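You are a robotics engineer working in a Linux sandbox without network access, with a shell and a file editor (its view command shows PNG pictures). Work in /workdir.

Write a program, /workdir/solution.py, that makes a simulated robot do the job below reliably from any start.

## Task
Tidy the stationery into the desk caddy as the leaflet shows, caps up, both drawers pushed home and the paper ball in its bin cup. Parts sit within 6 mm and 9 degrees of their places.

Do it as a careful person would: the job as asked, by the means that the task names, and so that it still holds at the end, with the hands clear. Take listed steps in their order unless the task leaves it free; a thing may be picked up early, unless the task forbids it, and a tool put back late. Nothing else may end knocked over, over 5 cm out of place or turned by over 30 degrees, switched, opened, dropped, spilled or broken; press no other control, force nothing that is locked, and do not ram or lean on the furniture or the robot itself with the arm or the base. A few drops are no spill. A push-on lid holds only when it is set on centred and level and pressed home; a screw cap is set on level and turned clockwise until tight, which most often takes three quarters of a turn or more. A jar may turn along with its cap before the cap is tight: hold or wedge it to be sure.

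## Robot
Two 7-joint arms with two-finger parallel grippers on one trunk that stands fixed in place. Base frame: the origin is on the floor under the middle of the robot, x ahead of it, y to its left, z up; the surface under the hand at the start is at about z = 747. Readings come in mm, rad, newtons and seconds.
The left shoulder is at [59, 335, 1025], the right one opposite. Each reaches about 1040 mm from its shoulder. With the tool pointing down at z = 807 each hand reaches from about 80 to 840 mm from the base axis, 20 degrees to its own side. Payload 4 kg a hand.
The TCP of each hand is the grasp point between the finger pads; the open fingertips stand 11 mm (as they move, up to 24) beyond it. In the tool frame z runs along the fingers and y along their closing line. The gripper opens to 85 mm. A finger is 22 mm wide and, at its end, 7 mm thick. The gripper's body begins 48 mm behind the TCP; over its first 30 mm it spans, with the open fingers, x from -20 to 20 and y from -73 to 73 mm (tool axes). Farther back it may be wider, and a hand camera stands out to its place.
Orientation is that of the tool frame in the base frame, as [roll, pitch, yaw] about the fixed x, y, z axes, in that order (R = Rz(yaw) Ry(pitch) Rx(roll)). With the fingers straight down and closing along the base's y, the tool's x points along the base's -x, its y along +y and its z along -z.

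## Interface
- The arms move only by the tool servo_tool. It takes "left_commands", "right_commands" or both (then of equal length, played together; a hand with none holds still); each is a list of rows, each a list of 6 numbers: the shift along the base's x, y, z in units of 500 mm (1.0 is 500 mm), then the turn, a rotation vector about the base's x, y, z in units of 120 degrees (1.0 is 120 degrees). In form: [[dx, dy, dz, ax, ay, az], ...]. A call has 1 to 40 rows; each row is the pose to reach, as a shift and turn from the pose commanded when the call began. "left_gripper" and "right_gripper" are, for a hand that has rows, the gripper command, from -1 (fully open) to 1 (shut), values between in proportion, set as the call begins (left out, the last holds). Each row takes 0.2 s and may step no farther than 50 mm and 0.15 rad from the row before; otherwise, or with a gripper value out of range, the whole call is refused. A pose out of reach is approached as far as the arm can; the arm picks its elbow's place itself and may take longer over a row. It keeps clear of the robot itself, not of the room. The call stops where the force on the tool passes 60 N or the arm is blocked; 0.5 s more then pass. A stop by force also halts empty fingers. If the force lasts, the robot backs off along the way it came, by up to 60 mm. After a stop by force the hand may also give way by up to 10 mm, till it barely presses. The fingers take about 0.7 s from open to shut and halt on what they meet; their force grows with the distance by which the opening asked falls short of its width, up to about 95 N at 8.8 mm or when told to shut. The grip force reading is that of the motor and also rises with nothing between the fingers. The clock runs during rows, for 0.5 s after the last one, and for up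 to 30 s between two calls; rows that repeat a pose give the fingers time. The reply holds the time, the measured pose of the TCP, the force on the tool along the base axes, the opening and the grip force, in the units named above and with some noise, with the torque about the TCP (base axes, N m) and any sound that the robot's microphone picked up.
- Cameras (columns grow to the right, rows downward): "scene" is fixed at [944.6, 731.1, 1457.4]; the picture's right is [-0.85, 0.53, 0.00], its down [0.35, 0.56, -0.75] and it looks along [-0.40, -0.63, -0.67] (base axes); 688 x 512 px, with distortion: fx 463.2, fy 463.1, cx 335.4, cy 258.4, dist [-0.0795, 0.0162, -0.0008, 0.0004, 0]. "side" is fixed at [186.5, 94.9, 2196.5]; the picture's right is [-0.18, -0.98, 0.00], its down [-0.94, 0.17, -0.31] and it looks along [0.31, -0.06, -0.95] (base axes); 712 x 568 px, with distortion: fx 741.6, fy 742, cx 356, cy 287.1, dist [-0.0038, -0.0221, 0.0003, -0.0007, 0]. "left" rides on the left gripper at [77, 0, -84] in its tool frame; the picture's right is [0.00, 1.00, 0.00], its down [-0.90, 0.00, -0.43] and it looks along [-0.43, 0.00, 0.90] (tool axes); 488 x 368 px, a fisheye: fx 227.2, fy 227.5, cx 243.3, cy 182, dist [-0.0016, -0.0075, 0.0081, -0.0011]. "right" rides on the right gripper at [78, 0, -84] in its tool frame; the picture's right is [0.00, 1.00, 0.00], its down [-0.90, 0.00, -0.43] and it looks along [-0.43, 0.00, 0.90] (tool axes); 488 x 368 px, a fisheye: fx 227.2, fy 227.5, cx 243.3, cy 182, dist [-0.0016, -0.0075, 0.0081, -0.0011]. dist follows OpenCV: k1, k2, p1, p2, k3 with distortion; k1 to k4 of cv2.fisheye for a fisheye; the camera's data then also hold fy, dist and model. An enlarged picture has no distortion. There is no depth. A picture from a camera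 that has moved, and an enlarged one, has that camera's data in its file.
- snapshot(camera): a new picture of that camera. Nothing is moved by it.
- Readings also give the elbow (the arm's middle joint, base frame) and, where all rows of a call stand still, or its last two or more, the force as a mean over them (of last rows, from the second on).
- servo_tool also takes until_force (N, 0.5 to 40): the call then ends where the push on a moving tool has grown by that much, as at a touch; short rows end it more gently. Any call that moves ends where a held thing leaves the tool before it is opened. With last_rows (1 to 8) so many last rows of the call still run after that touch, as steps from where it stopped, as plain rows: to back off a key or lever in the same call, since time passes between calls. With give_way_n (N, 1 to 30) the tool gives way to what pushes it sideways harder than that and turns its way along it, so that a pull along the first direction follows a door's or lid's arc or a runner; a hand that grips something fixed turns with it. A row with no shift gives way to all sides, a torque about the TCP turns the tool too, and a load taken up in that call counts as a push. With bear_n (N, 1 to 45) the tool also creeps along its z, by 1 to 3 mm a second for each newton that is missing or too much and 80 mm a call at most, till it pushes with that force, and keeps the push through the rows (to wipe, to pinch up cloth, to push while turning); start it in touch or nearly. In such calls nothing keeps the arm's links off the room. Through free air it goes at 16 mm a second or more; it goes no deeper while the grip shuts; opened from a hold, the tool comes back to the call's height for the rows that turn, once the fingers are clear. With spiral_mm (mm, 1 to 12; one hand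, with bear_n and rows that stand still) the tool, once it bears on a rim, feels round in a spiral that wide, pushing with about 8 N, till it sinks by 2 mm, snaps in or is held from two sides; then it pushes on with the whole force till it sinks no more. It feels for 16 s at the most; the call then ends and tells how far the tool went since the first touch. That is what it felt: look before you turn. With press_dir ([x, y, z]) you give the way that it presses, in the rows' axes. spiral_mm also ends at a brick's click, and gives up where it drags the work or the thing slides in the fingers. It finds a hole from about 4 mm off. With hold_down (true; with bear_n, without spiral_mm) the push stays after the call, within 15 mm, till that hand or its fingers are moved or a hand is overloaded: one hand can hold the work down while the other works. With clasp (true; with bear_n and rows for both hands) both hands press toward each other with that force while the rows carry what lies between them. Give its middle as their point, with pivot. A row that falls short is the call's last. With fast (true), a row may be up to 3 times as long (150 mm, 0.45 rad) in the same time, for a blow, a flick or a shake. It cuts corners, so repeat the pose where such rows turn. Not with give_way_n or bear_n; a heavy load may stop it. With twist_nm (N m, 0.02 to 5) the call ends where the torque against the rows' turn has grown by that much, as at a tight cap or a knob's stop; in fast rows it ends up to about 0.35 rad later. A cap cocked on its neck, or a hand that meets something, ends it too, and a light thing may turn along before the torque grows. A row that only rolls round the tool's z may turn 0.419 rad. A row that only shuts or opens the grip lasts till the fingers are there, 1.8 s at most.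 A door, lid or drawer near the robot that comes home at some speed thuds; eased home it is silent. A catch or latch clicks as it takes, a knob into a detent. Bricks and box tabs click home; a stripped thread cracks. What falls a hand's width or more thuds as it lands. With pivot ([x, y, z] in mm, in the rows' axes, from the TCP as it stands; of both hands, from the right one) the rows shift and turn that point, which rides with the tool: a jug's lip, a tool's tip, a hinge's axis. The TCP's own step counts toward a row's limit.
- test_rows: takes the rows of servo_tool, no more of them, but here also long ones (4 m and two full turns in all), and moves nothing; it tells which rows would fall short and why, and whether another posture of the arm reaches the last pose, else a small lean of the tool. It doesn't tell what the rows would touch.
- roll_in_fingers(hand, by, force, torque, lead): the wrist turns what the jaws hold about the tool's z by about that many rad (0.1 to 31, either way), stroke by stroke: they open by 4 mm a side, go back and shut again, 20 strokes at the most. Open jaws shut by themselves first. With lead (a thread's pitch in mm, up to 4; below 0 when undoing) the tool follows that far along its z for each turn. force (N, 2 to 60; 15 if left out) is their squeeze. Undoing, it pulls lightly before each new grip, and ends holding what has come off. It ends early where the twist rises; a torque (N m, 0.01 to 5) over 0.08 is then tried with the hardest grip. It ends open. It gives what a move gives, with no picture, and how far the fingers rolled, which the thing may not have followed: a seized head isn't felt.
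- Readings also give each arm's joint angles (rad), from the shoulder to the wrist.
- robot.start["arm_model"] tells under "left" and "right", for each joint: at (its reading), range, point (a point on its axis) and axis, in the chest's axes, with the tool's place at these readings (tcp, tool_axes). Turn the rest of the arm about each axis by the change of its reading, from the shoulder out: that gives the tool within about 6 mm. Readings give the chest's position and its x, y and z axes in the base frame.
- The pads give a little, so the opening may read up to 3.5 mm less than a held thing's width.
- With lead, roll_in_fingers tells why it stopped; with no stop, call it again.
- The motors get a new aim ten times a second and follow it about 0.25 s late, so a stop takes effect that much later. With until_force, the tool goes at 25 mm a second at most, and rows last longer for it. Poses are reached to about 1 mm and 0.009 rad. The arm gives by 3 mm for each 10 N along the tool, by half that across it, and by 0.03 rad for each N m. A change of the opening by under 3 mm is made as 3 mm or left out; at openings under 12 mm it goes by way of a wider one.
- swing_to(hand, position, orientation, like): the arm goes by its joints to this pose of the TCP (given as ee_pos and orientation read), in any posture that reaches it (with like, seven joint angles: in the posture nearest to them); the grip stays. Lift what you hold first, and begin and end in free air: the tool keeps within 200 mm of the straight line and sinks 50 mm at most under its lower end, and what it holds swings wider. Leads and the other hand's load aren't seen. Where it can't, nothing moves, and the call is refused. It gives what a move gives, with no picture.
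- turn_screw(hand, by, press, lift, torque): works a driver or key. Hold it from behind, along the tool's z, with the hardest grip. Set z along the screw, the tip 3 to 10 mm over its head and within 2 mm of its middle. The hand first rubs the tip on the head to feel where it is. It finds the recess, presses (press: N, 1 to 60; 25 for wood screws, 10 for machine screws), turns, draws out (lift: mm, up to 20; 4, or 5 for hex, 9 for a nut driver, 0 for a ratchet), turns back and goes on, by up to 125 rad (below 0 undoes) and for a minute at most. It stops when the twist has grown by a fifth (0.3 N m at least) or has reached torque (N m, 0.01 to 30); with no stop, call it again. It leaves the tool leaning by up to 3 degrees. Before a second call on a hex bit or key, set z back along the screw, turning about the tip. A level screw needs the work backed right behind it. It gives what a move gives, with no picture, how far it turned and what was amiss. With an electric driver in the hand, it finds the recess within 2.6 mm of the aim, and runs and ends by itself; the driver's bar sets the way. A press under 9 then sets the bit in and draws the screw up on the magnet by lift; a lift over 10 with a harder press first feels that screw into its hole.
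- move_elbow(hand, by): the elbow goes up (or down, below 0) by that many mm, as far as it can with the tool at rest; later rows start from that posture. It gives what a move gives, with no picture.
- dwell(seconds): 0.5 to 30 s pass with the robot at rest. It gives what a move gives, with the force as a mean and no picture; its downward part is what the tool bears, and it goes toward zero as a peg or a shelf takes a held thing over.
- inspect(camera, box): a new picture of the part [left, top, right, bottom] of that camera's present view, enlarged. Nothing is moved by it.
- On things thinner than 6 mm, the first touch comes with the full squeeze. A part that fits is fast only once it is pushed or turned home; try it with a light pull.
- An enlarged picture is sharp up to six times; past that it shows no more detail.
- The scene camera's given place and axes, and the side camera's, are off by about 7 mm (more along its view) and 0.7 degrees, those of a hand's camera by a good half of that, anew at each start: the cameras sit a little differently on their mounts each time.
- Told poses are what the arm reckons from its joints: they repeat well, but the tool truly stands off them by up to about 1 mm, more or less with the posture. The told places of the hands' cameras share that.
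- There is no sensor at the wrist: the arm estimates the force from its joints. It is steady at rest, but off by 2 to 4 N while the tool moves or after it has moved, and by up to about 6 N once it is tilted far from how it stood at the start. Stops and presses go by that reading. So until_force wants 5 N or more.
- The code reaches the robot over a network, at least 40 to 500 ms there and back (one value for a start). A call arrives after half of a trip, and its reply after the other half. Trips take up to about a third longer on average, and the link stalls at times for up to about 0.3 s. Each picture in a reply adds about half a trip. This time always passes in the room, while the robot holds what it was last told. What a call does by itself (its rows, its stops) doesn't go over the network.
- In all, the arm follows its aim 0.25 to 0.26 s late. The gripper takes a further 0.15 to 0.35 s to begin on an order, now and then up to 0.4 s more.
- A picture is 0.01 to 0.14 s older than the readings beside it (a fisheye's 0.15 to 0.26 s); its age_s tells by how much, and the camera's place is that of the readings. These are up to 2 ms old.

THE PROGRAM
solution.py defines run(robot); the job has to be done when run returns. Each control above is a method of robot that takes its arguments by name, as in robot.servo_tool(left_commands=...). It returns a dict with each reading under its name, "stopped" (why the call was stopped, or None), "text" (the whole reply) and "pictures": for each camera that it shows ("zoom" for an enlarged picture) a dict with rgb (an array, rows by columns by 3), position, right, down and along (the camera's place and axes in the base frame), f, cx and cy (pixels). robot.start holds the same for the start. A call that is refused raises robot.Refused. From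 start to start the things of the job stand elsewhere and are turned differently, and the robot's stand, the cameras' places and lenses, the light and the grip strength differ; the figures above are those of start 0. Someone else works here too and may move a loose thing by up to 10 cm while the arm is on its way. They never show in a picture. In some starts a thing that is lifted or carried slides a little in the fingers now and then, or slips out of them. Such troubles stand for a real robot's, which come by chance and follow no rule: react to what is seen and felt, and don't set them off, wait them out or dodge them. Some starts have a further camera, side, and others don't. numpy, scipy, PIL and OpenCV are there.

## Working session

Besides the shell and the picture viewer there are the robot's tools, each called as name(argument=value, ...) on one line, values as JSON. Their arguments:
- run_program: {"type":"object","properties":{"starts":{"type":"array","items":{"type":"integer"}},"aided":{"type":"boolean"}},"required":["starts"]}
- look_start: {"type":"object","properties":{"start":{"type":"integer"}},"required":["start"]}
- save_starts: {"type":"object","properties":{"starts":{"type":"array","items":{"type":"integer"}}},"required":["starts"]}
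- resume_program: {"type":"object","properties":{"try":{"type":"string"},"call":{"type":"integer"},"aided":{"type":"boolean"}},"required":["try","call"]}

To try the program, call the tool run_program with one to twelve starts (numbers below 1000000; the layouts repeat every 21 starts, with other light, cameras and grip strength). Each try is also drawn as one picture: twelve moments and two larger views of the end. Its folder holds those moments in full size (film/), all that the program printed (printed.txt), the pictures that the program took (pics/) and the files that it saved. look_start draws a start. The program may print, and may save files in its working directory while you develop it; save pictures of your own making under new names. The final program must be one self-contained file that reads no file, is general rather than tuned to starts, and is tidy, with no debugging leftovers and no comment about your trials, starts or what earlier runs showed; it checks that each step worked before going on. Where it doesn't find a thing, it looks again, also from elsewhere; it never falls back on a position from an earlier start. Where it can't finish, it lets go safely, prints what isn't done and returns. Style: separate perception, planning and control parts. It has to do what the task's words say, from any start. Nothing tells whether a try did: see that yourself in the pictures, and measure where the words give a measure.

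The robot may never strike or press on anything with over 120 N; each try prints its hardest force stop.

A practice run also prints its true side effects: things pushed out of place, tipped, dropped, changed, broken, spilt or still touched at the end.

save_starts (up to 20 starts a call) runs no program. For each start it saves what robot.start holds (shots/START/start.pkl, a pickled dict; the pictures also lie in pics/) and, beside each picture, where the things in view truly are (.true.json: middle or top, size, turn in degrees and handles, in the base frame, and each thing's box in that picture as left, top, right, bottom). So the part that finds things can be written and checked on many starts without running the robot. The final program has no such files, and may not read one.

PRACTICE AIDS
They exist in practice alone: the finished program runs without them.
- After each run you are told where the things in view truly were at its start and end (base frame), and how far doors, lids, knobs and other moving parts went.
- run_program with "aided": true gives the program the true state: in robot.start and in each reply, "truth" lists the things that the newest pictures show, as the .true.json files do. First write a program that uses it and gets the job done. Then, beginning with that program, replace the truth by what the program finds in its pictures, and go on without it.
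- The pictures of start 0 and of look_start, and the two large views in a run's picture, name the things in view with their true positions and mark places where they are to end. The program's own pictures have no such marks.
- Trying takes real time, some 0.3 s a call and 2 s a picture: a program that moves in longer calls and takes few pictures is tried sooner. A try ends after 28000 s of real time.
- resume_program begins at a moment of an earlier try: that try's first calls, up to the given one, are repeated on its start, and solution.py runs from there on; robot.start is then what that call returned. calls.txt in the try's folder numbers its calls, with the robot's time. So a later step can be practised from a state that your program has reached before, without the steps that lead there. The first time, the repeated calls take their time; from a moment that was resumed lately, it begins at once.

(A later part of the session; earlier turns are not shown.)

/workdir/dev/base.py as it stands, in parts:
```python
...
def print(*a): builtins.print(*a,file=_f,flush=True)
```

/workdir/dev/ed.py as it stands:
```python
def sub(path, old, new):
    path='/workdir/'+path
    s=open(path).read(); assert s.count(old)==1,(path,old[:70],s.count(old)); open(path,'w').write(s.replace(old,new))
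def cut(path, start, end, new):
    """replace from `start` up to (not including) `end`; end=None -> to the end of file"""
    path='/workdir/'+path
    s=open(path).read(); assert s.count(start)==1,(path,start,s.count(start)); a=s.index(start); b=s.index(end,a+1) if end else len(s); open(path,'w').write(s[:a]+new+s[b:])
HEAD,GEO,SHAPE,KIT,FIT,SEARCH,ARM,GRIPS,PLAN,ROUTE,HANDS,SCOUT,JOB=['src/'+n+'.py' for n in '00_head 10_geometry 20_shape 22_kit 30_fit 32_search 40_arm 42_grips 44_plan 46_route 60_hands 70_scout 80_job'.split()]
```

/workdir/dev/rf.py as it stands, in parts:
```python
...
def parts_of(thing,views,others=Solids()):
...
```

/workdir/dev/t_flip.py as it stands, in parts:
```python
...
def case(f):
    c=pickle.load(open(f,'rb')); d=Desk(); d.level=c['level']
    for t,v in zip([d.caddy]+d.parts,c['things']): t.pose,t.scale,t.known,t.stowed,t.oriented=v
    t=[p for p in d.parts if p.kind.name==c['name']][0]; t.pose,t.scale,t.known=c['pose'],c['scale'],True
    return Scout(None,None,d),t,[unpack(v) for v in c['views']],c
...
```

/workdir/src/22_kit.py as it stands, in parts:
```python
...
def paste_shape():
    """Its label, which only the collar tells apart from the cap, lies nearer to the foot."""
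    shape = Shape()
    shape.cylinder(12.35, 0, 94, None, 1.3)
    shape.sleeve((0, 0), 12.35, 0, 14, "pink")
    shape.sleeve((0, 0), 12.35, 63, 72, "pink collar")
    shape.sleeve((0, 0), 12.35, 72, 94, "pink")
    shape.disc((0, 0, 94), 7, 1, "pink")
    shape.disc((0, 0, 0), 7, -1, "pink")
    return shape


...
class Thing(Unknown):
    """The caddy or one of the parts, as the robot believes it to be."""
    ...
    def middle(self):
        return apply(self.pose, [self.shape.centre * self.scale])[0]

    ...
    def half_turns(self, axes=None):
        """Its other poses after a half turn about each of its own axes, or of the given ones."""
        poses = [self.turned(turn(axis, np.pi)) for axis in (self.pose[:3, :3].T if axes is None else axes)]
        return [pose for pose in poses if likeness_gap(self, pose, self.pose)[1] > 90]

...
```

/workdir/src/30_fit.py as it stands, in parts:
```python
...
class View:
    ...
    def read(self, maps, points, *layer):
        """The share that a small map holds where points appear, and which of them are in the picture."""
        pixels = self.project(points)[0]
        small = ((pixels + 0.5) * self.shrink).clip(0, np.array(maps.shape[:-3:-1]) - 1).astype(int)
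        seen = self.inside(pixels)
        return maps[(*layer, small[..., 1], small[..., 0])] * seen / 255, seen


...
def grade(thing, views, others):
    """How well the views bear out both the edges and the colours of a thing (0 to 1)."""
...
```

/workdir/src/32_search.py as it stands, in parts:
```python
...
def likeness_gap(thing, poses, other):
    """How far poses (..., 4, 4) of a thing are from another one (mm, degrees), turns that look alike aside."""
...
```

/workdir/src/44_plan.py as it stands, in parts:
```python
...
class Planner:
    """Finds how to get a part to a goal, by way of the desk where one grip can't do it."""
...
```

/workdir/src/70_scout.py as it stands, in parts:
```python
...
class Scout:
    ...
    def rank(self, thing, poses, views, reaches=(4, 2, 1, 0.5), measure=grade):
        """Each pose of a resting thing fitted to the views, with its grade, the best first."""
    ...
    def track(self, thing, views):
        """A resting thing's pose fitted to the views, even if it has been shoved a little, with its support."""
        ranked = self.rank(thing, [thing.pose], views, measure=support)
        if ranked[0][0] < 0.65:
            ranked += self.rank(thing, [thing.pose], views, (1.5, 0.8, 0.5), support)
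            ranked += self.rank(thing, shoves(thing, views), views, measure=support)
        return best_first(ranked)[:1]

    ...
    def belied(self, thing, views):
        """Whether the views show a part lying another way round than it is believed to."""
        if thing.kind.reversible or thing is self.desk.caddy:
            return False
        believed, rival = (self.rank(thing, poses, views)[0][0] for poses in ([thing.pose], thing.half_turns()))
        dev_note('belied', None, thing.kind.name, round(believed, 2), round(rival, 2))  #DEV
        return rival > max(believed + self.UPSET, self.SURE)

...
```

```bash
cd /workdir; cat > /tmp/a.py <<'E'
import sys; sys.argv=sys.argv[:1]
exec(open('/workdir/dev/t_flip.py').read())
for pat in ('stick_seat','marker_seat','punch_seat'):
    A=[]
    for f in sorted(glob.glob(f'/workdir/flip/{pat}*')):
        S,t,V,c=case(f)
        t.pose=S.track(t,V)[0][1]
        rival,pose=S.rank(t,t.half_turns(),V)[0]
        back=min(Thing(t.kind,pose,t.scale).half_turns(),key=lambda e:likeness_gap(t,e,t.pose)[1])
        A.append((rival-S.rank(t,[t.pose],V)[0][0],rival-S.rank(t,[t.pose,back],V)[0][0]))
    A=np.array(A); print(pat,np.sort(A[:,0])[-6:],np.sort(A[:,1])[-6:])
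E
OMP_NUM_THREADS=1 python3 /tmp/a.py
```

```text
stick_seat [0.03 0.03 0.03 0.06 0.07 0.1 ] [0.02 0.03 0.03 0.06 0.07 0.08]
marker_seat [-0.03 -0.03 -0.01 -0.    0.02  0.04] [-0.03 -0.03 -0.03 -0.01  0.01  0.04]
punch_seat [-0.07 -0.07 -0.06 -0.05  0.    0.13] [-0.08 -0.07 -0.07 -0.06 -0.05  0.04]
```

```bash
cd /workdir; sed -n '/^class Shape/,$p' src/20_shape.py; sed -n '/^def outline/,/^def support/p' src/30_fit.py
```

```text
class Shape:
    """A thing as solids, with points along its edges and coloured patches on its faces.

    An edge point holds its place, the edge's direction, the normals of the two faces that meet
    there and the radius that rounds it. The outline of a round thing has no face normals.
    """

    def __init__(self, spacing=3.0, slack=0.45):
        self.spacing, self.slack = spacing, slack
        self.solids = Solids()
        self.edges = np.zeros((0, 13))
        self.patches = np.zeros((0, 6))
        self.colours = np.zeros(0, str)
        self.telltale = None    # solids round the few edges that show which way round it is

    @cached_property
    def centre(self):
        return np.mean(self.solids.bounds(), 0)

    @cached_property
    def colour(self):
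        """The colour of most of it."""
        names, counts = np.unique(self.colours, return_counts=True)
        return names[counts.argmax()]

    @cached_property
    def bulk(self):
        """The solids that the fingers meet."""
        return self.solids

    @cached_property
    def screen(self):
        """The solids that may hide its own edges."""
        return self.solids

    @cached_property
    def skin(self):
        """Points spread over the bulk, to tell what the thing would touch."""
        low, high = self.bulk.bounds()
        points = grid(*(np.linspace(a, b, 2 * int((b - a) / 22) + 3) for a, b in zip(low, high)))
        return points[np.abs(self.bulk.clearance(as_balls(points)) + 1) < 3]

    def _edge(self, points, along, first, second, radius):
        columns = np.broadcast_arrays(points, along, first, second)
        self.edges = np.r_[self.edges, np.c_[np.hstack(columns), np.full(len(points), radius)]]

    def _spread(self, length, spacing=None):
        count = max(2, int(round(length / (spacing or self.spacing))))
        return (np.arange(count)[:, None] + 0.5) / count

    def _patch(self, points, normals, colour):
        if colour:
            self.patches = np.r_[self.patches, np.hstack(np.broadcast_arrays(points, normals))]
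            self.colours = np.r_[self.colours, [colour] * len(points)]

    def line(self, start, end, first, second, radius=0.0):
        way = np.subtract(end, start)
        self._edge(start + self._spread(np.linalg.norm(way)) * way, unit(way), first, second, radius)

    def ring(self, centre, radius, face, side, fillet=0.0):
        """A circle round the z axis between a flat face (+1 up, -1 down, 0 none) and a wall (+1 outer, -1 inner)."""
        angle = 2 * np.pi * self._spread(max(2 * np.pi * radius, 20 * self.spacing))
        out = np.cos(angle) * EX + np.sin(angle) * EY
        self._edge(np.array(centre) + radius * out, np.cross(EZ, out),
                   face * EZ if face else side * out, side * out if side else face * EZ, fillet)

    def rim(self, low, high, face, side=-1):
        """A rectangle on the face with that normal, round an opening (side -1) or a raised field (side +1)."""
        low, high = np.array(low, float), np.array(high, float)
        for across in np.flatnonzero(face == 0)[::-1]:
            for sign, level in ((-1, low), (1, high)):
                start, end = low.copy(), high.copy()
                start[across] = end[across] = level[across]
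                self.line(start, end, face, side * sign * np.eye(3)[across])

    def field(self, low, high, face, colour):
        """Coloured patches over a rectangle."""
        size = np.subtract(high, low)
        steps = [self._spread(length, 2.5 * self.spacing)[:, 0] if length else [0] for length in size]
        self._patch(low + grid(*steps) * size, face, colour)

    def sleeve(self, centre, radius, bottom, top, colour):
        """Coloured patches round a cylinder."""
        angle = 2 * np.pi * self._spread(2 * np.pi * radius, 2 * self.spacing)
        out = np.cos(angle) * EX + np.sin(angle) * EY
        for z in bottom + self._spread(top - bottom, 2.5 * self.spacing)[:, 0] * (top - bottom):
            self._patch(np.r_[centre, z] + radius * out, out, colour)

    def solid(self, low, high, round_=False):
        self.solids += block(low, high, round_)

    def post(self, centre, radius, bottom, top):
        self.solid(np.r_[np.subtract(centre, radius), bottom], np.r_[np.add(centre, radius), top], True)

    def disc(self, centre, radius, face, colour):
        """Coloured patches on a circle that faces up (+1) or down (-1)."""
        angle = 2 * np.pi * self._spread(10, 1)
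        self._patch(centre + radius * (np.cos(angle) * EX + np.sin(angle) * EY), face * EZ, colour)

    def sphere(self, centre, radius, colour):
        self.post(centre[:2], radius, centre[2] - radius, centre[2] + radius)
        self.screen = Solids()
        height = 2 * self._spread(60, 1) - 1
        angle = 2.4 * np.arange(60)[:, None]
        out = np.sqrt(1 - height ** 2) * (np.cos(angle) * EX + np.sin(angle) * EY) + height * EZ
        self._edge(centre + 0 * out, out, 0 * EX, 0 * EX, radius)
        self._patch(centre + radius * out, out, colour)

    def box(self, low, high, colour=None, fillet=0.0):
        self.solid(low, high)
        inner = np.array([np.add(low, fillet), np.subtract(high, fillet)], float)
        for along in range(3):
            u, v = (along + 1) % 3, (along + 2) % 3
            for a, b in itertools.product((0, 1), repeat=2):
                ends = inner.copy()
                ends[:, u], ends[:, v] = inner[a, u], inner[b, v]
                self.line(*ends, (2 * a - 1) * np.eye(3)[u], (2 * b - 1) * np.eye(3)[v], fillet)
            for a, level in enumerate((low, high)):
                face = inner.copy()
                face[:, along] = level[along]
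                self.field(*face, (2 * a - 1) * np.eye(3)[along], colour)

    def cylinder(self, radius, bottom, top, colour=None, fillet=0.0, centre=(0, 0), ends=(-1, 1)):
        self.post(centre, radius, bottom, top)
        axis = np.r_[centre, bottom + fillet], np.r_[centre, top - fillet]
        self.line(*axis, 0 * EX, 0 * EX, radius)
        self.line(*axis[::-1], 0 * EX, 0 * EX, radius)
        for face in ends:
            self.ring(axis[face > 0], radius - fillet, face, 1, fillet)
        self.sleeve(centre, radius, bottom, top, colour)
def outline(edges, eye):
    """Where edge points show from an eye (..., 1, 3) in their own frame, and how much each counts."""
    points, along, first, second, radius = edges[:, :3], edges[:, 3:6], edges[:, 6:9], edges[:, 9:12], edges[:, 12:]
    distance = np.linalg.norm(eye - points, axis=-1, keepdims=True)
    sight = (eye - points) / distance
    a, b = np.sum(first * sight, -1, keepdims=True), np.sum(second * sight, -1, keepdims=True)
    all_round, crease = ~first.any(-1, keepdims=True), a * b > 0
    out = np.where(crease, first + second, np.abs(b) * first + np.abs(a) * second)
    out = unit(np.where(all_round, unit(np.cross(along, sight)) + radius / distance * sight, out))
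    weight = np.where(crease, np.clip(1 - radius / 1.2, 0, 1), 1.0) * (all_round | (np.maximum(a, b) > 0.12))
    return points + radius * out, weight[..., 0] * (np.abs(np.sum(along * sight, -1)) < 0.96)


class Match:
    """The picture's edges found beside a thing's edge points in one view, up to `reach` pixels off."""

    PEAKS = 3

    def __init__(self, thing, view, others, reach):
        self.thing, self.view = thing, view
        points, weight = outline(thing.shape.edges, apply(inverse(thing.pose), [view.eye]) / thing.scale)
        world = apply(thing.pose, points * thing.scale)
        lifted = world + 0.8 * unit(view.eye - world)
        keep = weight > 0
        keep[keep] = view.shows(lifted[keep], others + thing.screen(-0.9))
        self.points, self.weight = points[keep], weight[keep]
        self.pixels, depth = view.project(world[keep])
        self.fineness = view.focal / depth
        ahead = world[keep] + thing.shape.edges[keep, 3:6] @ thing.pose[:3, :3].T
        tangent = unit(view.project(ahead)[0] - self.pixels)
        self.normal = tangent[:, ::-1] * [1, -1]
        self.offsets, self.strength = np.zeros((2, len(depth), self.PEAKS))
        if len(depth):
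            self._search(tangent, int(np.ceil(reach)) + 2)

    def _search(self, tangent, reach):
        line = self.pixels[:, None] + np.arange(-reach - 1, reach + 2)[:, None] * self.normal[:, None]
        profile = sum(self.view.sample(line + side * tangent[:, None]) for side in (-3, -1, 1, 3)) / 4
        slope = np.sqrt(np.mean((profile[:, 2:] - profile[:, :-2]) ** 2, -1))
        before, here, after = slope[:, :-2], slope[:, 1:-1], slope[:, 2:]
        ground = ndimage.minimum_filter1d(slope, 9)[:, 1:-1]
        height = np.where((here > before) & (here >= after), here - 0.5 * ground, 0)
        place = np.arange(1 - reach, reach) + 0.5 * (after - before) / np.maximum(2 * here - before - after, 1e-6)
        level = height ** 2 / (height ** 2 + (2.5 * self.view.grain + 1) ** 2)
        level *= (height / np.maximum(height.max(1, keepdims=True), 1e-6)) ** 0.3
        best = np.argsort(-level * np.exp(-0.7 * (place / reach).clip(-1, 1) ** 2), 1)[:, :self.PEAKS]
        self.strength = np.take_along_axis(level, best, 1)
        self.offsets = np.take_along_axis(place, best, 1) * (self.strength > 0)

    def pull(self, width):
        """World points, how far in pixels each should move along its normal, and with what weight."""
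        world = apply(self.thing.pose, self.points * self.thing.scale)
        moved = np.sum((self.view.project(world)[0] - self.pixels) * self.normal, 1)
        miss = self.offsets - moved[:, None]
        belief = self.strength * np.exp(-0.5 * (miss / width) ** 2)
        total = belief.sum(1)
        return world, np.sum(belief * miss, 1) / (total + 1e-9), self.weight * total / (total + 0.25)

    def effects(self, world):
        """For each unknown, how many pixels the points move along their normals as it changes."""
        view, pose = self.view, self.view.pose
        local = (world - pose[:3, 3]) @ pose[:3, :3]
        inward = -np.sum(self.normal * local[:, :2], 1) / local[:, 2]
        gradient = np.c_[self.normal, inward] @ pose[:3, :3].T * (view.focal / local[:, 2:])
        lever = world - self.thing.pose[:3, 3]
        spin, none = np.cross(world - pose[:3, 3], gradient), np.zeros(len(world))
        yield self.thing, np.c_[gradient, np.cross(lever, gradient), np.sum(lever * gradient, 1)]
        yield view.error, -np.c_[gradient, spin, none]
        yield view.camera, -np.c_[gradient @ view.tool[:3, :3], spin @ view.tool[:3, :3], none]

    def support(self, zone=None):
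        """The weight of the edge points that lie on an edge of the picture, and of all of them."""
        width = np.maximum(1.0, self.thing.shape.slack * self.fineness)[:, None]
        near = self.strength * np.exp(-0.5 * (self.offsets / width) ** 2)
        weight = self.weight * (zone.clearance(as_balls(self.points)) < 0 if zone else 1)
        return np.array([np.sum(weight * near.max(1, initial=0)), weight.sum()])


def doubt(shift=0.0, tilt=0.0, scale=0.0, axes=np.eye(3)):
    """Likely changes of an unknown: mm along and degrees about the given axes, and a share of its size."""
    matrix = np.zeros((7, 7))
    matrix[:3, :3], matrix[3:6, 3:6], matrix[6, 6] = axes * shift, axes * np.radians(tilt), scale
    return matrix[:, matrix.any(0)]


def fresh_errors(views, shift=0.4, tilt=0.04):
    """Forgets what fits have made of the arm's error in each view, and gives the doubts about it."""
    for view in views:
        view.error.pose = np.eye(4)
    return {view.error: doubt(shift, tilt) for view in views}


def matches(things, views, others, reach):
    """Each thing matched in each view that shows it, with how many pixels an edge may be off."""
    for thing in things:
        blockers = sum((other.solids(1.0) for other in things if other is not thing), others)
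        for view in views:
            fineness = view.focal / max(view.project(thing.middle)[1], 60)
            width = max(0.7, fineness * max(0.5 * reach, thing.shape.slack / 2))
            match = Match(thing, view, blockers, min(2.5 * width, 60))
            if len(match.points) > 3:
                yield match, width


def fit(things, views, doubts, others, reaches=(4, 2, 1, 0.5)):
    """Moves the unknowns in `doubts` until the things' edges lie on those in the views.

    Edges are sought within each of `reaches` (mm) in turn; `others` are the solids that may hide them.
    """
    columns, count = {}, 0
    for unknown, likely in doubts.items():
        columns[unknown] = slice(count, count + likely.shape[1])
        count += likely.shape[1]
    change = np.zeros(count)
    for reach in reaches:
        found = list(matches(things, views, others, reach))
        for _ in range(4):
            normal, target = np.eye(count), -change
            for match, width in found:
                world, miss, weight = match.pull(width)
                rows = np.zeros((len(world), count))
                for unknown, block in match.effects(world):
                    if unknown in doubts:
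                        rows[:, columns[unknown]] = block @ doubts[unknown]
                weight = weight / (0.5 + width ** 2 + (0.4 * match.fineness) ** 2)
                normal += rows.T @ (rows * weight[:, None])
                target = target + rows.T @ (weight * miss)
            step = np.linalg.solve(normal, target)
            change += step
            for unknown, likely in doubts.items():
                move = likely @ step[columns[unknown]]
                unknown.pose, unknown.scale = nudged(unknown.pose, move[:6]), unknown.scale * (1 + move[6])


def support(thing, views, others, zone=None):
```

```bash
cd /workdir; cat > /tmp/a.py <<'E'
import sys; sys.argv=sys.argv[:1]
exec(open('/workdir/dev/t_flip.py').read())
for pat in ('stick_seat',):
    A=[]
    for f in sorted(glob.glob(f'/workdir/flip/{pat}*')):
        S,t,V,c=case(f)
        t.pose=S.track(t,V)[0][1]
        rival,pose=S.rank(t,t.half_turns(),V)[0]
        backs=[e for e in Thing(t.kind,pose,t.scale).half_turns() if likeness_gap(t,e,t.pose)[1]<90]
        b=S.rank(t,[t.pose,*backs],V)
        A.append((rival-S.rank(t,[t.pose],V)[0][0],rival-b[0][0]))
        if A[-1][1]>0.04:
            print(f,rival,[x[0] for x in b])
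            def m(g,v,o): print('    ',parts_of(g,v,o),g.middle.round(1),g.pose[:3,2].round(3)); return grade(g,v,o)
            S.rank(t,[t.pose,*t.half_turns()],V,measure=m)
    A=np.array(A); print(pat,np.sort(A[:,0])[-6:],np.sort(A[:,1])[-6:])
E
OMP_NUM_THREADS=1 python3 /tmp/a.py
```

```text
/workdir/flip/stick_seat_031_start92_838.pkl 0.835256900432598 [np.float64(0.7774830422704735), np.float64(0.7518477845700642), np.float64(0.735964759014911)]
     sup 0.83 pink 1.00/44 pink collar 0.87/16 [665.1  88.1 799.2] [-0.01 -0.05  1.  ]
     sup 0.83 pink 1.00/36 pink collar 0.00/0 [665.1  88.2 799.2] [ 0.01  0.05 -1.  ]
     sup 0.84 pink 1.00/36 pink collar 0.00/0 [665.1  88.2 799.2] [ 0.01  0.05 -1.  ]
/workdir/flip/stick_seat_035_start106_626.pkl 0.7478194036706619 [np.float64(0.6732528837195807), np.float64(0.6454412046492228), np.float64(0.6394341466252498)]
     sup 0.81 pink 0.84/43 pink collar 0.83/12 [ 712.2 -100.5  810.3] [-0.01  0.04  1.  ]
     sup 0.82 pink 0.88/36 pink collar 0.00/0 [ 712.3 -100.4  810.3] [ 0.01 -0.04 -1.  ]
     sup 0.81 pink 0.88/32 pink collar 0.00/0 [ 712.2 -100.5  810.3] [ 0.01 -0.04 -1.  ]
stick_seat [0.03 0.03 0.03 0.06 0.07 0.1 ] [0.01 0.01 0.01 0.02 0.06 0.07]
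```

```bash
cd /workdir; cat > /tmp/e.py <<'E'
exec(open('/workdir/dev/ed.py').read())
sub(KIT,'12.35, 63, 72, "pink collar")','12.35, 65, 73, "pink collar")')
sub(KIT,'12.35, 72, 94, "pink")','12.35, 73, 94, "pink")')
sub(SCOUT,'''        believed, rival = (self.rank(thing, poses, views)[0][0] for poses in ([thing.pose], thing.half_turns()))
''','''        rival, pose = self.rank(thing, thing.half_turns(), views)[0]
        alike = [back for back in Thing(thing.kind, pose, thing.scale).half_turns()
                 if likeness_gap(thing, back, thing.pose)[1] < 90]
        believed = self.rank(thing, [thing.pose, *alike], views)[0][0]
''')
E
python3 /tmp/e.py; cat > dev/t_belie.py <<'E'
import sys; pats=sys.argv[1:]; sys.argv=sys.argv[:1]
exec(open('/workdir/dev/t_flip.py').read())
_last=[]
def dev_note(*a): _last[:]=a
for pat in pats:
    A=[];B=[]
    for f in sorted(glob.glob(f'/workdir/flip/{pat}*')):
        S,t,V,c=case(f)
        right=S.track(t,V)[0][1]; t.pose=right
        S.belied(t,V); A.append(_last[-1]-_last[-2])
        for p in t.half_turns()[-1:]:
            t.pose=p; t.pose=S.track(t,V)[0][1]; S.belied(t,V); B.append(_last[-1]-_last[-2])
    print(pat,'right: worst',np.sort(A)[-5:],'wrong: pct',np.percentile(B,[0,10,25,50,90]),'caught',np.mean(np.array(B)>.12).round(2),flush=True)
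E
(OMP_NUM_THREADS=1 python3 dev/t_belie.py stick_seat stick_desk marker_seat marker_desk box_seat > /tmp/b1.txt 2>&1 &  OMP_NUM_THREADS=1 python3 dev/t_belie.py punch_seat stapler_seat punch_desk stapler_desk box_desk > /tmp/b2.txt 2>&1; wait); cat /tmp/b1.txt /tmp/b2.txt;  OMP_NUM_THREADS=1 python3 dev/t_flip.py stick_desk stick_fell
```

```text
stick_seat right: worst [0.01 0.01 0.01 0.01 0.02] wrong: pct [-0.02 -0.01 -0.01  0.    0.01] caught 0.0
stick_desk right: worst [-0.08 -0.08 -0.06 -0.06  0.  ] wrong: pct [0.   0.08 0.13 0.16 0.2 ] caught 0.8
marker_seat right: worst [-0.03 -0.03 -0.02  0.01  0.02] wrong: pct [-0.04  0.03  0.08  0.12  0.17] caught 0.38
marker_desk right: worst [-0.21 -0.21 -0.2  -0.19 -0.13] wrong: pct [0.13 0.21 0.26 0.31 0.34] caught 1.0
box_seat right: worst [-0.16 -0.16 -0.16 -0.15  0.  ] wrong: pct [-0.03  0.16  0.22  0.28  0.29] caught 0.98
punch_seat right: worst [-0.08 -0.08 -0.06 -0.05  0.04] wrong: pct [-0.05  0.04  0.11  0.22  0.36] caught 0.64
stapler_seat right: worst [-0.14 -0.13 -0.13 -0.09 -0.07] wrong: pct [0.04 0.16 0.2  0.27 0.39] caught 0.98
punch_desk right: worst [-0.11 -0.11 -0.1  -0.08  0.03] wrong: pct [0.05 0.19 0.33 0.4  0.46] caught 0.95
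stapler_desk right: worst [-0.09 -0.09 -0.07 -0.06 -0.05] wrong: pct [0.14 0.16 0.2  0.27 0.3 ] caught 1.0
box_desk right: worst [-0.19 -0.19 -0.18 -0.18 -0.18] wrong: pct [0.18 0.19 0.2  0.28 0.3 ] caught 1.0
stick_desk 44 margin pct [0.06 0.09 0.16 0.23] grade [0.72 0.73 0.8  0.86]
    0.81 [0.75] stick_desk_037_start115_556.pkl sup 0.72 pink 1.00/51 pink collar 1.00/14
    0.76 [0.7] stick_desk_031_start87_91.pkl sup 0.76 pink 0.93/64 pink collar 1.00/18
    0.81 [0.73] stick_desk_037_start118_617.pkl sup 0.73 pink 1.00/50 pink collar 1.00/12
    0.86 [0.77] stick_desk_035_start107_681.pkl sup 0.86 pink 1.00/56 pink collar 1.00/18
stick_fell 5 margin pct [0.16 0.16 0.17 0.24] grade [0.74 0.74 0.79 0.81]
    0.8 [0.64] stick_fell_044_start128_671.pkl sup 0.81 pink 0.89/110 pink collar 0.97/44
    0.74 [0.57] stick_fell_044_start131_658.pkl sup 0.69 pink 0.93/99 pink collar 0.98/26
    0.75 [0.58] stick_fell_044_start126_731.pkl sup 0.41 pink 0.96/69 pink collar 1.00/18
    0.82 [0.63] stick_fell_044_start129_639.pkl sup 0.45 pink 0.94/110 pink collar 0.98/40
```

```bash
cd /workdir
cat src/00_head.py src/60_hands.py src/46_route.py
```

```text
"""Tidies the stationery into the desk caddy as its leaflet shows."""
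import itertools
from contextlib import contextmanager, suppress
from dataclasses import dataclass, field
from functools import cached_property

import cv2
import numpy as np
from scipy import ndimage
from scipy.sparse.csgraph import dijkstra
from scipy.spatial.transform import Rotation


class Setback(Exception):
    """A step didn't go as planned."""


class Refusal(Setback):
    """The robot declined a move, and nothing moved."""
# ======================================================================================
# Control
# ======================================================================================

SIDES = ("left", "right")
OTHER = dict(zip(SIDES, SIDES[::-1]))
HOLDING = 0.45   # N of grip force that tell of something between the fingers
TOUCH = 8.0      # N at which a careful move ends
DOWNWARD = np.diag([1.0, -1, -1])    # the axes of a tool that points down, with its camera on the far side


class Hands:
    """The robot's arms, fingers and hand cameras."""

    LEAST_CHANGE = 3.0    # mm; the jaws don't follow a smaller change of their opening

    def __init__(self, robot):
        self.robot, self.reading = robot, robot.start
        self.arms = {side: Arm(side, robot.start) for side in SIDES}
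        self.cameras = {side: Camera(side) for side in SIDES}
        self.lenses = {side: robot.start["pictures"][side] for side in SIDES}
        self.aims = {side: self.pose(side) for side in SIDES}
        self.settled = True

    def pose(self, side):
        return told_pose(self.reading, side)

    def joints(self, side):
        return np.array(self.reading[side + "_joint angles"])

    def width(self, side):
        return self.reading[side + "_gripper_width"]

    def pinch(self, side):
        return self.reading[side + "_finger_force"]

    def eye(self, side):
        return (self.pose(side) @ self.arms[side].camera)[:3, 3]

    def balls(self, side):
        links = self.arms[side].link_balls(self.joints(side))[1]
        return np.r_[carried(self.pose(side), hand_balls(self.width(side))), links]

    def _command(self, control, **arguments):
        """Gives why the robot stopped short, if it did."""
        try:
            self.reading = control(**arguments)
        except self.robot.Refused as refusal:
            dev_refused(self, arguments, refusal)  #DEV
            raise Refusal(f"the robot refused a move: {refusal}") from None
        self.settled = False
        dev_reply(self, control, arguments)  #DEV
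        return self.reading["stopped"]

    def _aimed(self, side, target, stopped):
        """Reckons the commanded pose, which rows count from; the tool scatters round it by about a millimetre."""
        missed = step_between(target, self.pose(side))
        self.cameras[side].error = Unknown()
        self.aims[side] = nudged(target, missed * (1 if stopped or np.linalg.norm(missed[:3]) > 2 else 0.3))
        return stopped

    def swing(self, side, joints, tool):
        angles = Rotation.from_matrix(tool[:3, :3]).as_euler("xyz")
        return self._aimed(side, tool, self._command(self.robot.swing_to, hand=side, position=tool[:3, 3].tolist(),
                                                     orientation=angles.tolist(), like=joints.tolist()))

    def line(self, side, target, pace, force):
        """Moves the tool straight to a pose by `pace` mm a row, ending at a push of `force` N if one is given."""
        step = step_between(self.aims[side], target)
        count = min(int(max(np.linalg.norm(step[:3]), 150 * np.linalg.norm(step[3:])) / pace) + 1, 40)
        rows = np.linspace(0, 1, count + 1)[1:, None] * step / np.repeat([500, np.radians(120)], 3)
        arguments = {side + "_commands": rows.tolist()} | ({"until_force": force} if force else {})
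        return self._aimed(side, target, self._command(self.robot.servo_tool, **arguments))

    def grip(self, side, width):
        arguments = {side + "_commands": [[0.0] * 6], side + "_gripper": float(np.clip(1 - width / 42.5, -1, 1))}
        if self._command(self.robot.servo_tool, **arguments):
            self._command(self.robot.servo_tool, **arguments)
            self.aims[side] = self.pose(side)

    def settle(self):
        if not self.settled:
            self._command(self.robot.dwell, seconds=0.5)
            self.settled = True

    def feels(self, side):
        """Whether there is something between the fingers; a weak reading is taken again at rest."""
        if self.pinch(side) < HOLDING:
            self._command(self.robot.dwell, seconds=0.5)
        return self.pinch(side) > HOLDING

    def pixels(self, side, points):
        """Where points appear in the whole fisheye picture."""
        lens = self.lenses[side]
        x, y, z = apply(inverse(self.pose(side) @ self.arms[side].camera), points).T
        angle = np.arctan2(np.hypot(x, y), z)
        return lens["f"] * angle[:, None] * unit(np.c_[x, y]) + (lens["cx"], lens["cy"])

    def in_sight(self, side, points):
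        pixels = self.pixels(side, points)
        middle = np.array(self.lenses[side]["rgb"].shape[1::-1]) / 2
        return np.all(np.abs(pixels - middle) < np.minimum(middle - 4, 200), 1)

    def picture(self, side, box, distance):
        """An enlarged view of a box of the fisheye picture, for things about that far away."""
        self.settle()
        reply = self.robot.inspect(camera=side, box=[int(edge) for edge in box])
        dev_picture(reply)  #DEV
        balls = np.concatenate([self.balls(each) for each in SIDES])
        return View(reply["pictures"]["zoom"], self.pose(side), self.cameras[side], balls, distance)

    def zoom(self, side, points):
        """An enlarged view of the points from where the hand is."""
        size = np.array(self.lenses[side]["rgb"].shape[1::-1])
        pixels = self.pixels(side, points).clip(np.maximum(size / 2 - 200, 0), np.minimum(size / 2 + 200, size))
        half = np.clip(np.ptp(pixels, axis=0).max() / 2 + 6, 38, size.min() / 2 - 10)
        middle = ((pixels.min(0) + pixels.max(0)) / 2).clip(half, size - half)
        return self.picture(side, np.r_[middle - half, middle + half], np.linalg.norm(points.mean(0) - self.eye(side)))


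class Mover:
    """Moves the hands clear of the things on the desk and of each other, and keeps track of what is held."""

    STRIDE = 0.9    # rad of a joint in one swing, so that the arm keeps to the planned way

    def __init__(self, hands, desk):
        self.hands, self.desk = hands, desk
        self.hold = None

    def holds(self, side):
        return self.hold is not None and self.hold.side == side

    def router(self, side, apart=0.0):
        """A router for one arm that keeps `apart` mm further off the other one; None leaves that one out."""
        hands, load, away = self.hands, hand_balls(self.hands.width(side)), []
        if self.holds(side):
            load, away = np.r_[load, self.hold.part.skin(self.hold.inside)], [self.hold.part]
        solids = self.desk.obstacles(*away)
        if apart is not None:
            other = OTHER[side]
            solids += hands.arms[other].solids(hands.joints(other), hands.width(other)).placed(np.eye(4), 1, apart)
        return Router(hands.arms[side], load, solids, self.desk.level)

    def _move(self, move, side, *arguments):
        """Makes a move, with which the held part rides along unless it leaves the fingers; gives what stopped it."""
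        for _ in range(2):
            before = self.hands.pose(side)
            stopped = move(side, *arguments)
            if self.holds(side):
                self.hold.part.pose = self.hands.pose(side) @ self.hold.inside
                self.check_hold(step_between(self.hands.pose(side), before)[:3] / 2)
            if not stopped or "left the tool" not in stopped:
                break
        return stopped

    def check_hold(self, back=np.zeros(3)):
        """Gives the held part up as lost, about that far back on its way, if the fingers no longer feel it."""
        hold = self.hold
        if not self.hands.feels(hold.side):
            self.hold, hold.part.pose = None, shifted(hold.part.pose, back)
            hold.part.lose()
            self.hands.grip(hold.side, hold.width + 2 * GAP)
            raise Setback(f"the {hold.part.kind.name} slipped out of the fingers")

    def line(self, side, target, pace=15.0, force=None, within=2.5):
        """Moves straight to a pose and makes good what is missed of it; gives whether a touch ended the move."""
        for _ in range(3):
            stopped = self._move(self.hands.line, side, target, pace, force)
            if stopped and not force:
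                raise Setback(f"the {side} arm was stopped: {stopped}")
            distance, angle = gap(self.hands.pose(side), target)
            if stopped or distance + angle < within:
                return bool(stopped)
        if distance + angle > within + 3:
            raise Setback(f"the {side} hand fell {distance:.0f} mm short")
        return False

    def rise(self, side):
        """Lifts the hand into free air."""
        gate = self.router(side).gate(self.hands.pose(side))
        if gap(gate, self.hands.pose(side))[0] > 1:
            self.line(side, gate, within=4)

    def follow(self, side, route, tool):
        """Swings through the postures of a route that ends with the tool at a pose; gives False if that is refused."""
        for via in route:
            stride, start = self.STRIDE, self.hands.joints(side)
            while start is not via:
                count = int(np.abs(via - start).max() / stride) + 1
                joints = via if count == 1 else start + (via - start) / count
                pose = tool if joints is route[-1] else self.hands.arms[side].forward(joints)[0]
                try:
                    if stopped := self._move(self.hands.swing, side, joints, pose):
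                        raise Setback(f"the {side} arm was stopped: {stopped}")
                    start = joints
                except Refusal:
                    if stride < self.STRIDE:
                        return False
                    stride /= 3
        return True

    def travel(self, side, tools, joints, apart=0.0, tries=3):
        """Goes to the first of some tool poses, each with a rough posture, that it finds a way to."""
        self.rise(side)
        router = self.router(side)
        joints, exact = self.hands.arms[side].solve(tools, joints)
        rooms = self.router(side, apart).room(joints)
        roomy = rooms > np.minimum(self.router(side, None).hand_room(tools) - 1, Router.MARGIN - 5)
        for i in np.flatnonzero(exact & roomy)[:tries]:
            route = router.route(self.hands.joints(side), joints[i])
            if route and self.follow(side, route, tools[i]):
                return True
        return False

    def go(self, side, poses):
        """Goes to the first of the tool poses, in a posture from which straight moves lead through the others."""
        arm = self.hands.arms[side]
        gate = self.router(side, None).gate(poses[0])
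        joints, costs = arm.postures(np.array([gate, *poses]))
        links = self.router(side, None).solids.clearance(arm.link_balls(joints)[1], 20).min((0, 2))
        costs = np.r_[costs[:1].clip(0, 6), costs[1:]].max(0) + 0.5 * np.ptp(joints, axis=0).max(-1) ** 2
        costs += Router.length(self.hands.joints(side), joints[0]) / 2500 + 0.1 * (20 - links)
        order = np.argsort(costs)[:np.count_nonzero(costs < costs.min() + 2.5)]
        gates = np.broadcast_to(gate, (len(order), 4, 4))
        if not len(order) or not self.travel(side, gates[:1], joints[0, order[:1]], 60):
            if not self.holds(OTHER[side]):
                self.park(OTHER[side], gate)
            if not len(order) or not self.travel(side, gates, joints[0, order]):
                raise Setback(f"no way for the {side} hand")
        if gap(gate, poses[0])[0] > 1 and self.line(side, poses[0], 5, TOUCH):
            self.line(side, gate)
            raise Setback(f"the {side} hand met something on its way down")

    def park(self, side, busy=None):
        """Takes a hand up and out to its own side, away from a tool pose where the other one will work."""
        arm = self.hands.arms[side]
        places = grid((260, 360, 460), arm.outward * np.array([330, 450, 560]), self.desk.level + np.array([330, 450]))
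        tools = frame(DOWNWARD, places)
        free = self.router(side, None).hand_room(tools) > Router.MARGIN
        places, tools = places[free], tools[free]
        joints, costs = arm.postures(tools)
        costs += Router.length(self.hands.joints(side), joints) / 2500
        if busy is not None:
            costs += np.clip(600 - np.linalg.norm(places[:, :2] - busy[:2, 3], axis=1), 0, None)[:, None] / 40
        place, posture = np.unravel_index(np.argsort(costs, None)[:np.count_nonzero(np.isfinite(costs))], costs.shape)
        if not self.travel(side, tools[place], joints[place, posture]):
            raise Setback(f"no way to park the {side} hand")

    def hidden(self, points, eyes, sides, sought):
        """Which points the arms of those sides, or things other than the sought ones, hide from each eye."""
        solids = self.desk.solids(*sought, grow=-1)
        balls = np.concatenate([self.hands.balls(side) for side in sides])
        return np.reshape([solids.hides(points, eye) | balls_hide(balls, points, eye) for eye in eyes],
                          (-1, len(points)))

    def unseen(self, side, points, *sought):
        """The share of the points that a hand's camera can't see from where it is."""
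        hidden = self.hidden(points, [self.hands.eye(side)], SIDES, sought)[0]
        return np.mean(hidden | ~self.hands.in_sight(side, points))

    def face(self, points, sought, wish, sides, distances, staying):
        """Brings the camera of one of the hands to see the points on the sought things; gives its side.

        `wish` rates sights from the points to an eye; `staying` is what it costs to look from where a hand is.
        """
        hands, centre, options = self.hands, (points.min(0) + points.max(0)) / 2, []

        def merit(eyes, hidden):
            return 6 * hidden + np.linalg.norm(eyes - centre, axis=1) / 220 + wish(unit(eyes - centre))

        for side in sides:
            arm = hands.arms[side]
            here = merit(hands.eye(side)[None], self.unseen(side, points, *sought))[0]
            options.append((here + staying, side, None, None))
            tools, eyes = viewpoints(arm, centre, distances)
            joints, costs = arm.postures(tools.reshape(-1, 4, 4))
            costs = 0.5 * costs + Router.length(hands.joints(side), joints) / 1300 + 0.5
            router = self.router(side, 35)
            useful = np.isfinite(costs).reshape(len(eyes), -1).any(1)
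            useful &= router.solids.clearance(as_balls(eyes, 25.0)) > Router.MARGIN
            merits = np.full(len(eyes), np.inf)
            merits[useful] = merit(eyes[useful], self.hidden(points, eyes[useful], [OTHER[side]], sought).mean(1))
            costs += np.repeat(merits, tools.shape[1])[:, None]
            best = np.argsort(costs, None)[:min(700, np.count_nonzero(np.isfinite(costs)))]
            pose, posture = np.unravel_index(best, costs.shape)
            roomy = router.room(joints[pose, posture]) > Router.MARGIN
            options += [(costs[i, j], side, tools.reshape(-1, 4, 4)[i], joints[i, j])
                        for i, j in zip(pose[roomy][:12], posture[roomy])]
        for _, side, tool, joints in sorted(options, key=lambda option: option[0]):
            if tool is None or self.travel(side, tool[None], joints[None]):
                return side
class Router:
    """Finds ways through free air, in joint space, for one arm and the balls that ride with its tool."""

    MARGIN = 20.0
    TRUNK = 130.0    # the x behind which the robot's own body stands
    LEVERS = np.array([700, 750, 450, 550, 300, 380, 130])    # mm that the hand may move for a radian

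    def __init__(self, arm, load, solids, level):
        self.arm, self.load, self.solids, self.level = arm, load, solids, level

    def _room(self, balls):
        """The least gap of the balls to the solids and the desk, and of the first one, a fingertip, to the trunk."""
        gaps = np.minimum(self.solids.clearance(balls, self.MARGIN + 1), balls[..., 2] - balls[..., 3] - self.level)
        return np.minimum(gaps.min(-1), balls[..., 0, 0] - self.TRUNK)

    def room(self, joints):
        return self._room(self.arm.balls(joints, self.load))

    def hand_room(self, tools):
        return self._room(carried(tools, self.load))

    @classmethod
    def length(cls, first, second):
        return np.linalg.norm((second - first) * cls.LEVERS, axis=-1)

    def gate(self, tool):
        """The pose straight above the tool's at which free air begins, or as near to that as is safe."""
        rises = np.arange(0, 121, 10.0)
        rooms = self.hand_room(shifted(np.broadcast_to(tool, (len(rises), 4, 4)), rises[:, None] * EZ))
        passable = np.minimum.accumulate(rooms) > min(rooms[0], 3.0) - 0.5
        return shifted(tool, rises[np.argmax(np.minimum(rooms, self.MARGIN) * passable - 0.02 * rises)] * EZ)

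    def vias(self, start, goal, count, spread):
        """Postures in free air round the straight way, most of them higher and nearer to the shoulder."""
        rng = np.random.default_rng(count)
        joints = start + rng.uniform(-0.3, 1.3, (count, 1)).clip(0, 1) * (goal - start)
        joints += rng.normal(0, spread, joints.shape) * rng.random((count, 1))
        tools = self.arm.forward(joints)[0]
        inward = unit((self.arm.shoulder - tools[:, :3, 3]) * (1, 1, 0))
        shifts = rng.random((count, 1)) ** 2 * 200 * inward + rng.uniform(20, 260, (count, 1)) * EZ
        joints = self.arm.solve(shifted(tools, shifts), joints, 4)[0]
        joints = joints[np.isfinite(self.arm.strain(joints)) & (joints[:, 3] > 0.3)]
        return joints[self.room(joints) > self.MARGIN]

    def route(self, start, goal):
        """The postures to pass from start to goal, the goal last; None if no way is found."""
        ends = np.array([start, goal])
        end_rooms = self.room(ends)

        def free(first, second):
            joints = np.linspace(first, second, int(self.length(first, second) / 16) + 3)
            near_ends = np.min(end_rooms - 1 + 0.1 * self.length(joints[:, None], ends), 1)
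            need = np.minimum(near_ends, self.MARGIN - 1)
            return all(np.all(self.room(joints[pick]) > need[pick]) for pick in (slice(2, None, 5), slice(None)))

        if free(start, goal):
            return [goal]
        for count, spread in ((40, 0.1), (120, 0.9)):
            nodes = np.r_[ends, self.vias(start, goal, count, spread)]
            lengths = self.length(nodes[:, None], nodes) + 60
            known = np.zeros(lengths.shape, bool)
            for _ in range(3 * count):
                before = dijkstra(lengths, indices=1, return_predecessors=True)[1]
                if before[0] < 0:
                    break
                path = [0]
                while path[-1] != 1:
                    path.append(before[path[-1]])
                for a, b in zip(path, path[1:]):
                    if not known[a, b] and not free(nodes[a], nodes[b]):
                        lengths[a, b] = lengths[b, a] = np.inf
                        break
                    known[a, b] = known[b, a] = True
                else:
                    return list(nodes[path[1:]])
        return None


SIGHT = turn(EY, np.radians(-6)) @ EZ     # the middle of what a hand camera sees past its fingers


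def viewpoints(arm, centre, distances):
    """Tool poses (eyes, rolls, 4, 4) from which the arm's camera looks at a point, and those eyes."""
    azimuth, elevation, distance = grid(np.radians(np.arange(0, 360, 15)),
                                        np.radians((15, 28, 42, 57, 72, 85)), distances).T
    axes = turn(EZ, azimuth) @ turn(EY, -np.pi / 2 - elevation)
    eyes = centre - distance[:, None] * axes[:, :, 2]
    axes = axes[:, None] @ turn(EZ, np.radians(np.arange(0, 360, 45))) @ aligning(SIGHT, EZ)
    return frame(axes, eyes[:, None] - axes @ arm.camera[:3, 3]), eyes


def unlike(views, centre):
    """A wish for sights (unit vectors from a point to an eye) that differ from those of earlier views."""
    earlier = np.reshape([unit(view.eye - centre) for view in views], (-1, 3))
    return lambda sights: 3 * np.max(1 - np.arccos(np.abs(sights @ earlier.T).clip(0, 1)) / 1.1, 1, initial=0)


def along_axis(axis, elevation):
    """A wish for sights from either end of a level axis, that many degrees above it."""
    level = unit(axis * (1, 1, 0))
    best = np.cos(np.radians(elevation)) * np.array([level, -level]) + np.sin(np.radians(elevation)) * EZ
    return lambda sights: 5 * (1 - np.max(sights @ best.T, 1))


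def broadside(thing, views):
    """A wish for sights across a thing's length: after earlier views low ones, and from its other side."""
    earlier = np.reshape([unit(view.eye - thing.middle) for view in views], (-1, 3))
    across = along_axis(np.cross(EZ, thing.lengthwise), 20 if views else 45)
    return lambda sights: across(sights) + 2 * np.max(sights @ earlier.T, 1, initial=0) ** 2


def from_above(wish):
    return lambda sights: wish(sights) / 2 + 6 * (1 - sights[:, 2])


def across_grip(tool, own_sight):
    """A wish for the sights that tell most beside the holding hand's own: low, and along the line of the pads."""
    return lambda sights: along_axis(tool[:3, 1], 30)(sights) / 2 + 2 * (sights @ unit(own_sight)) ** 2
```

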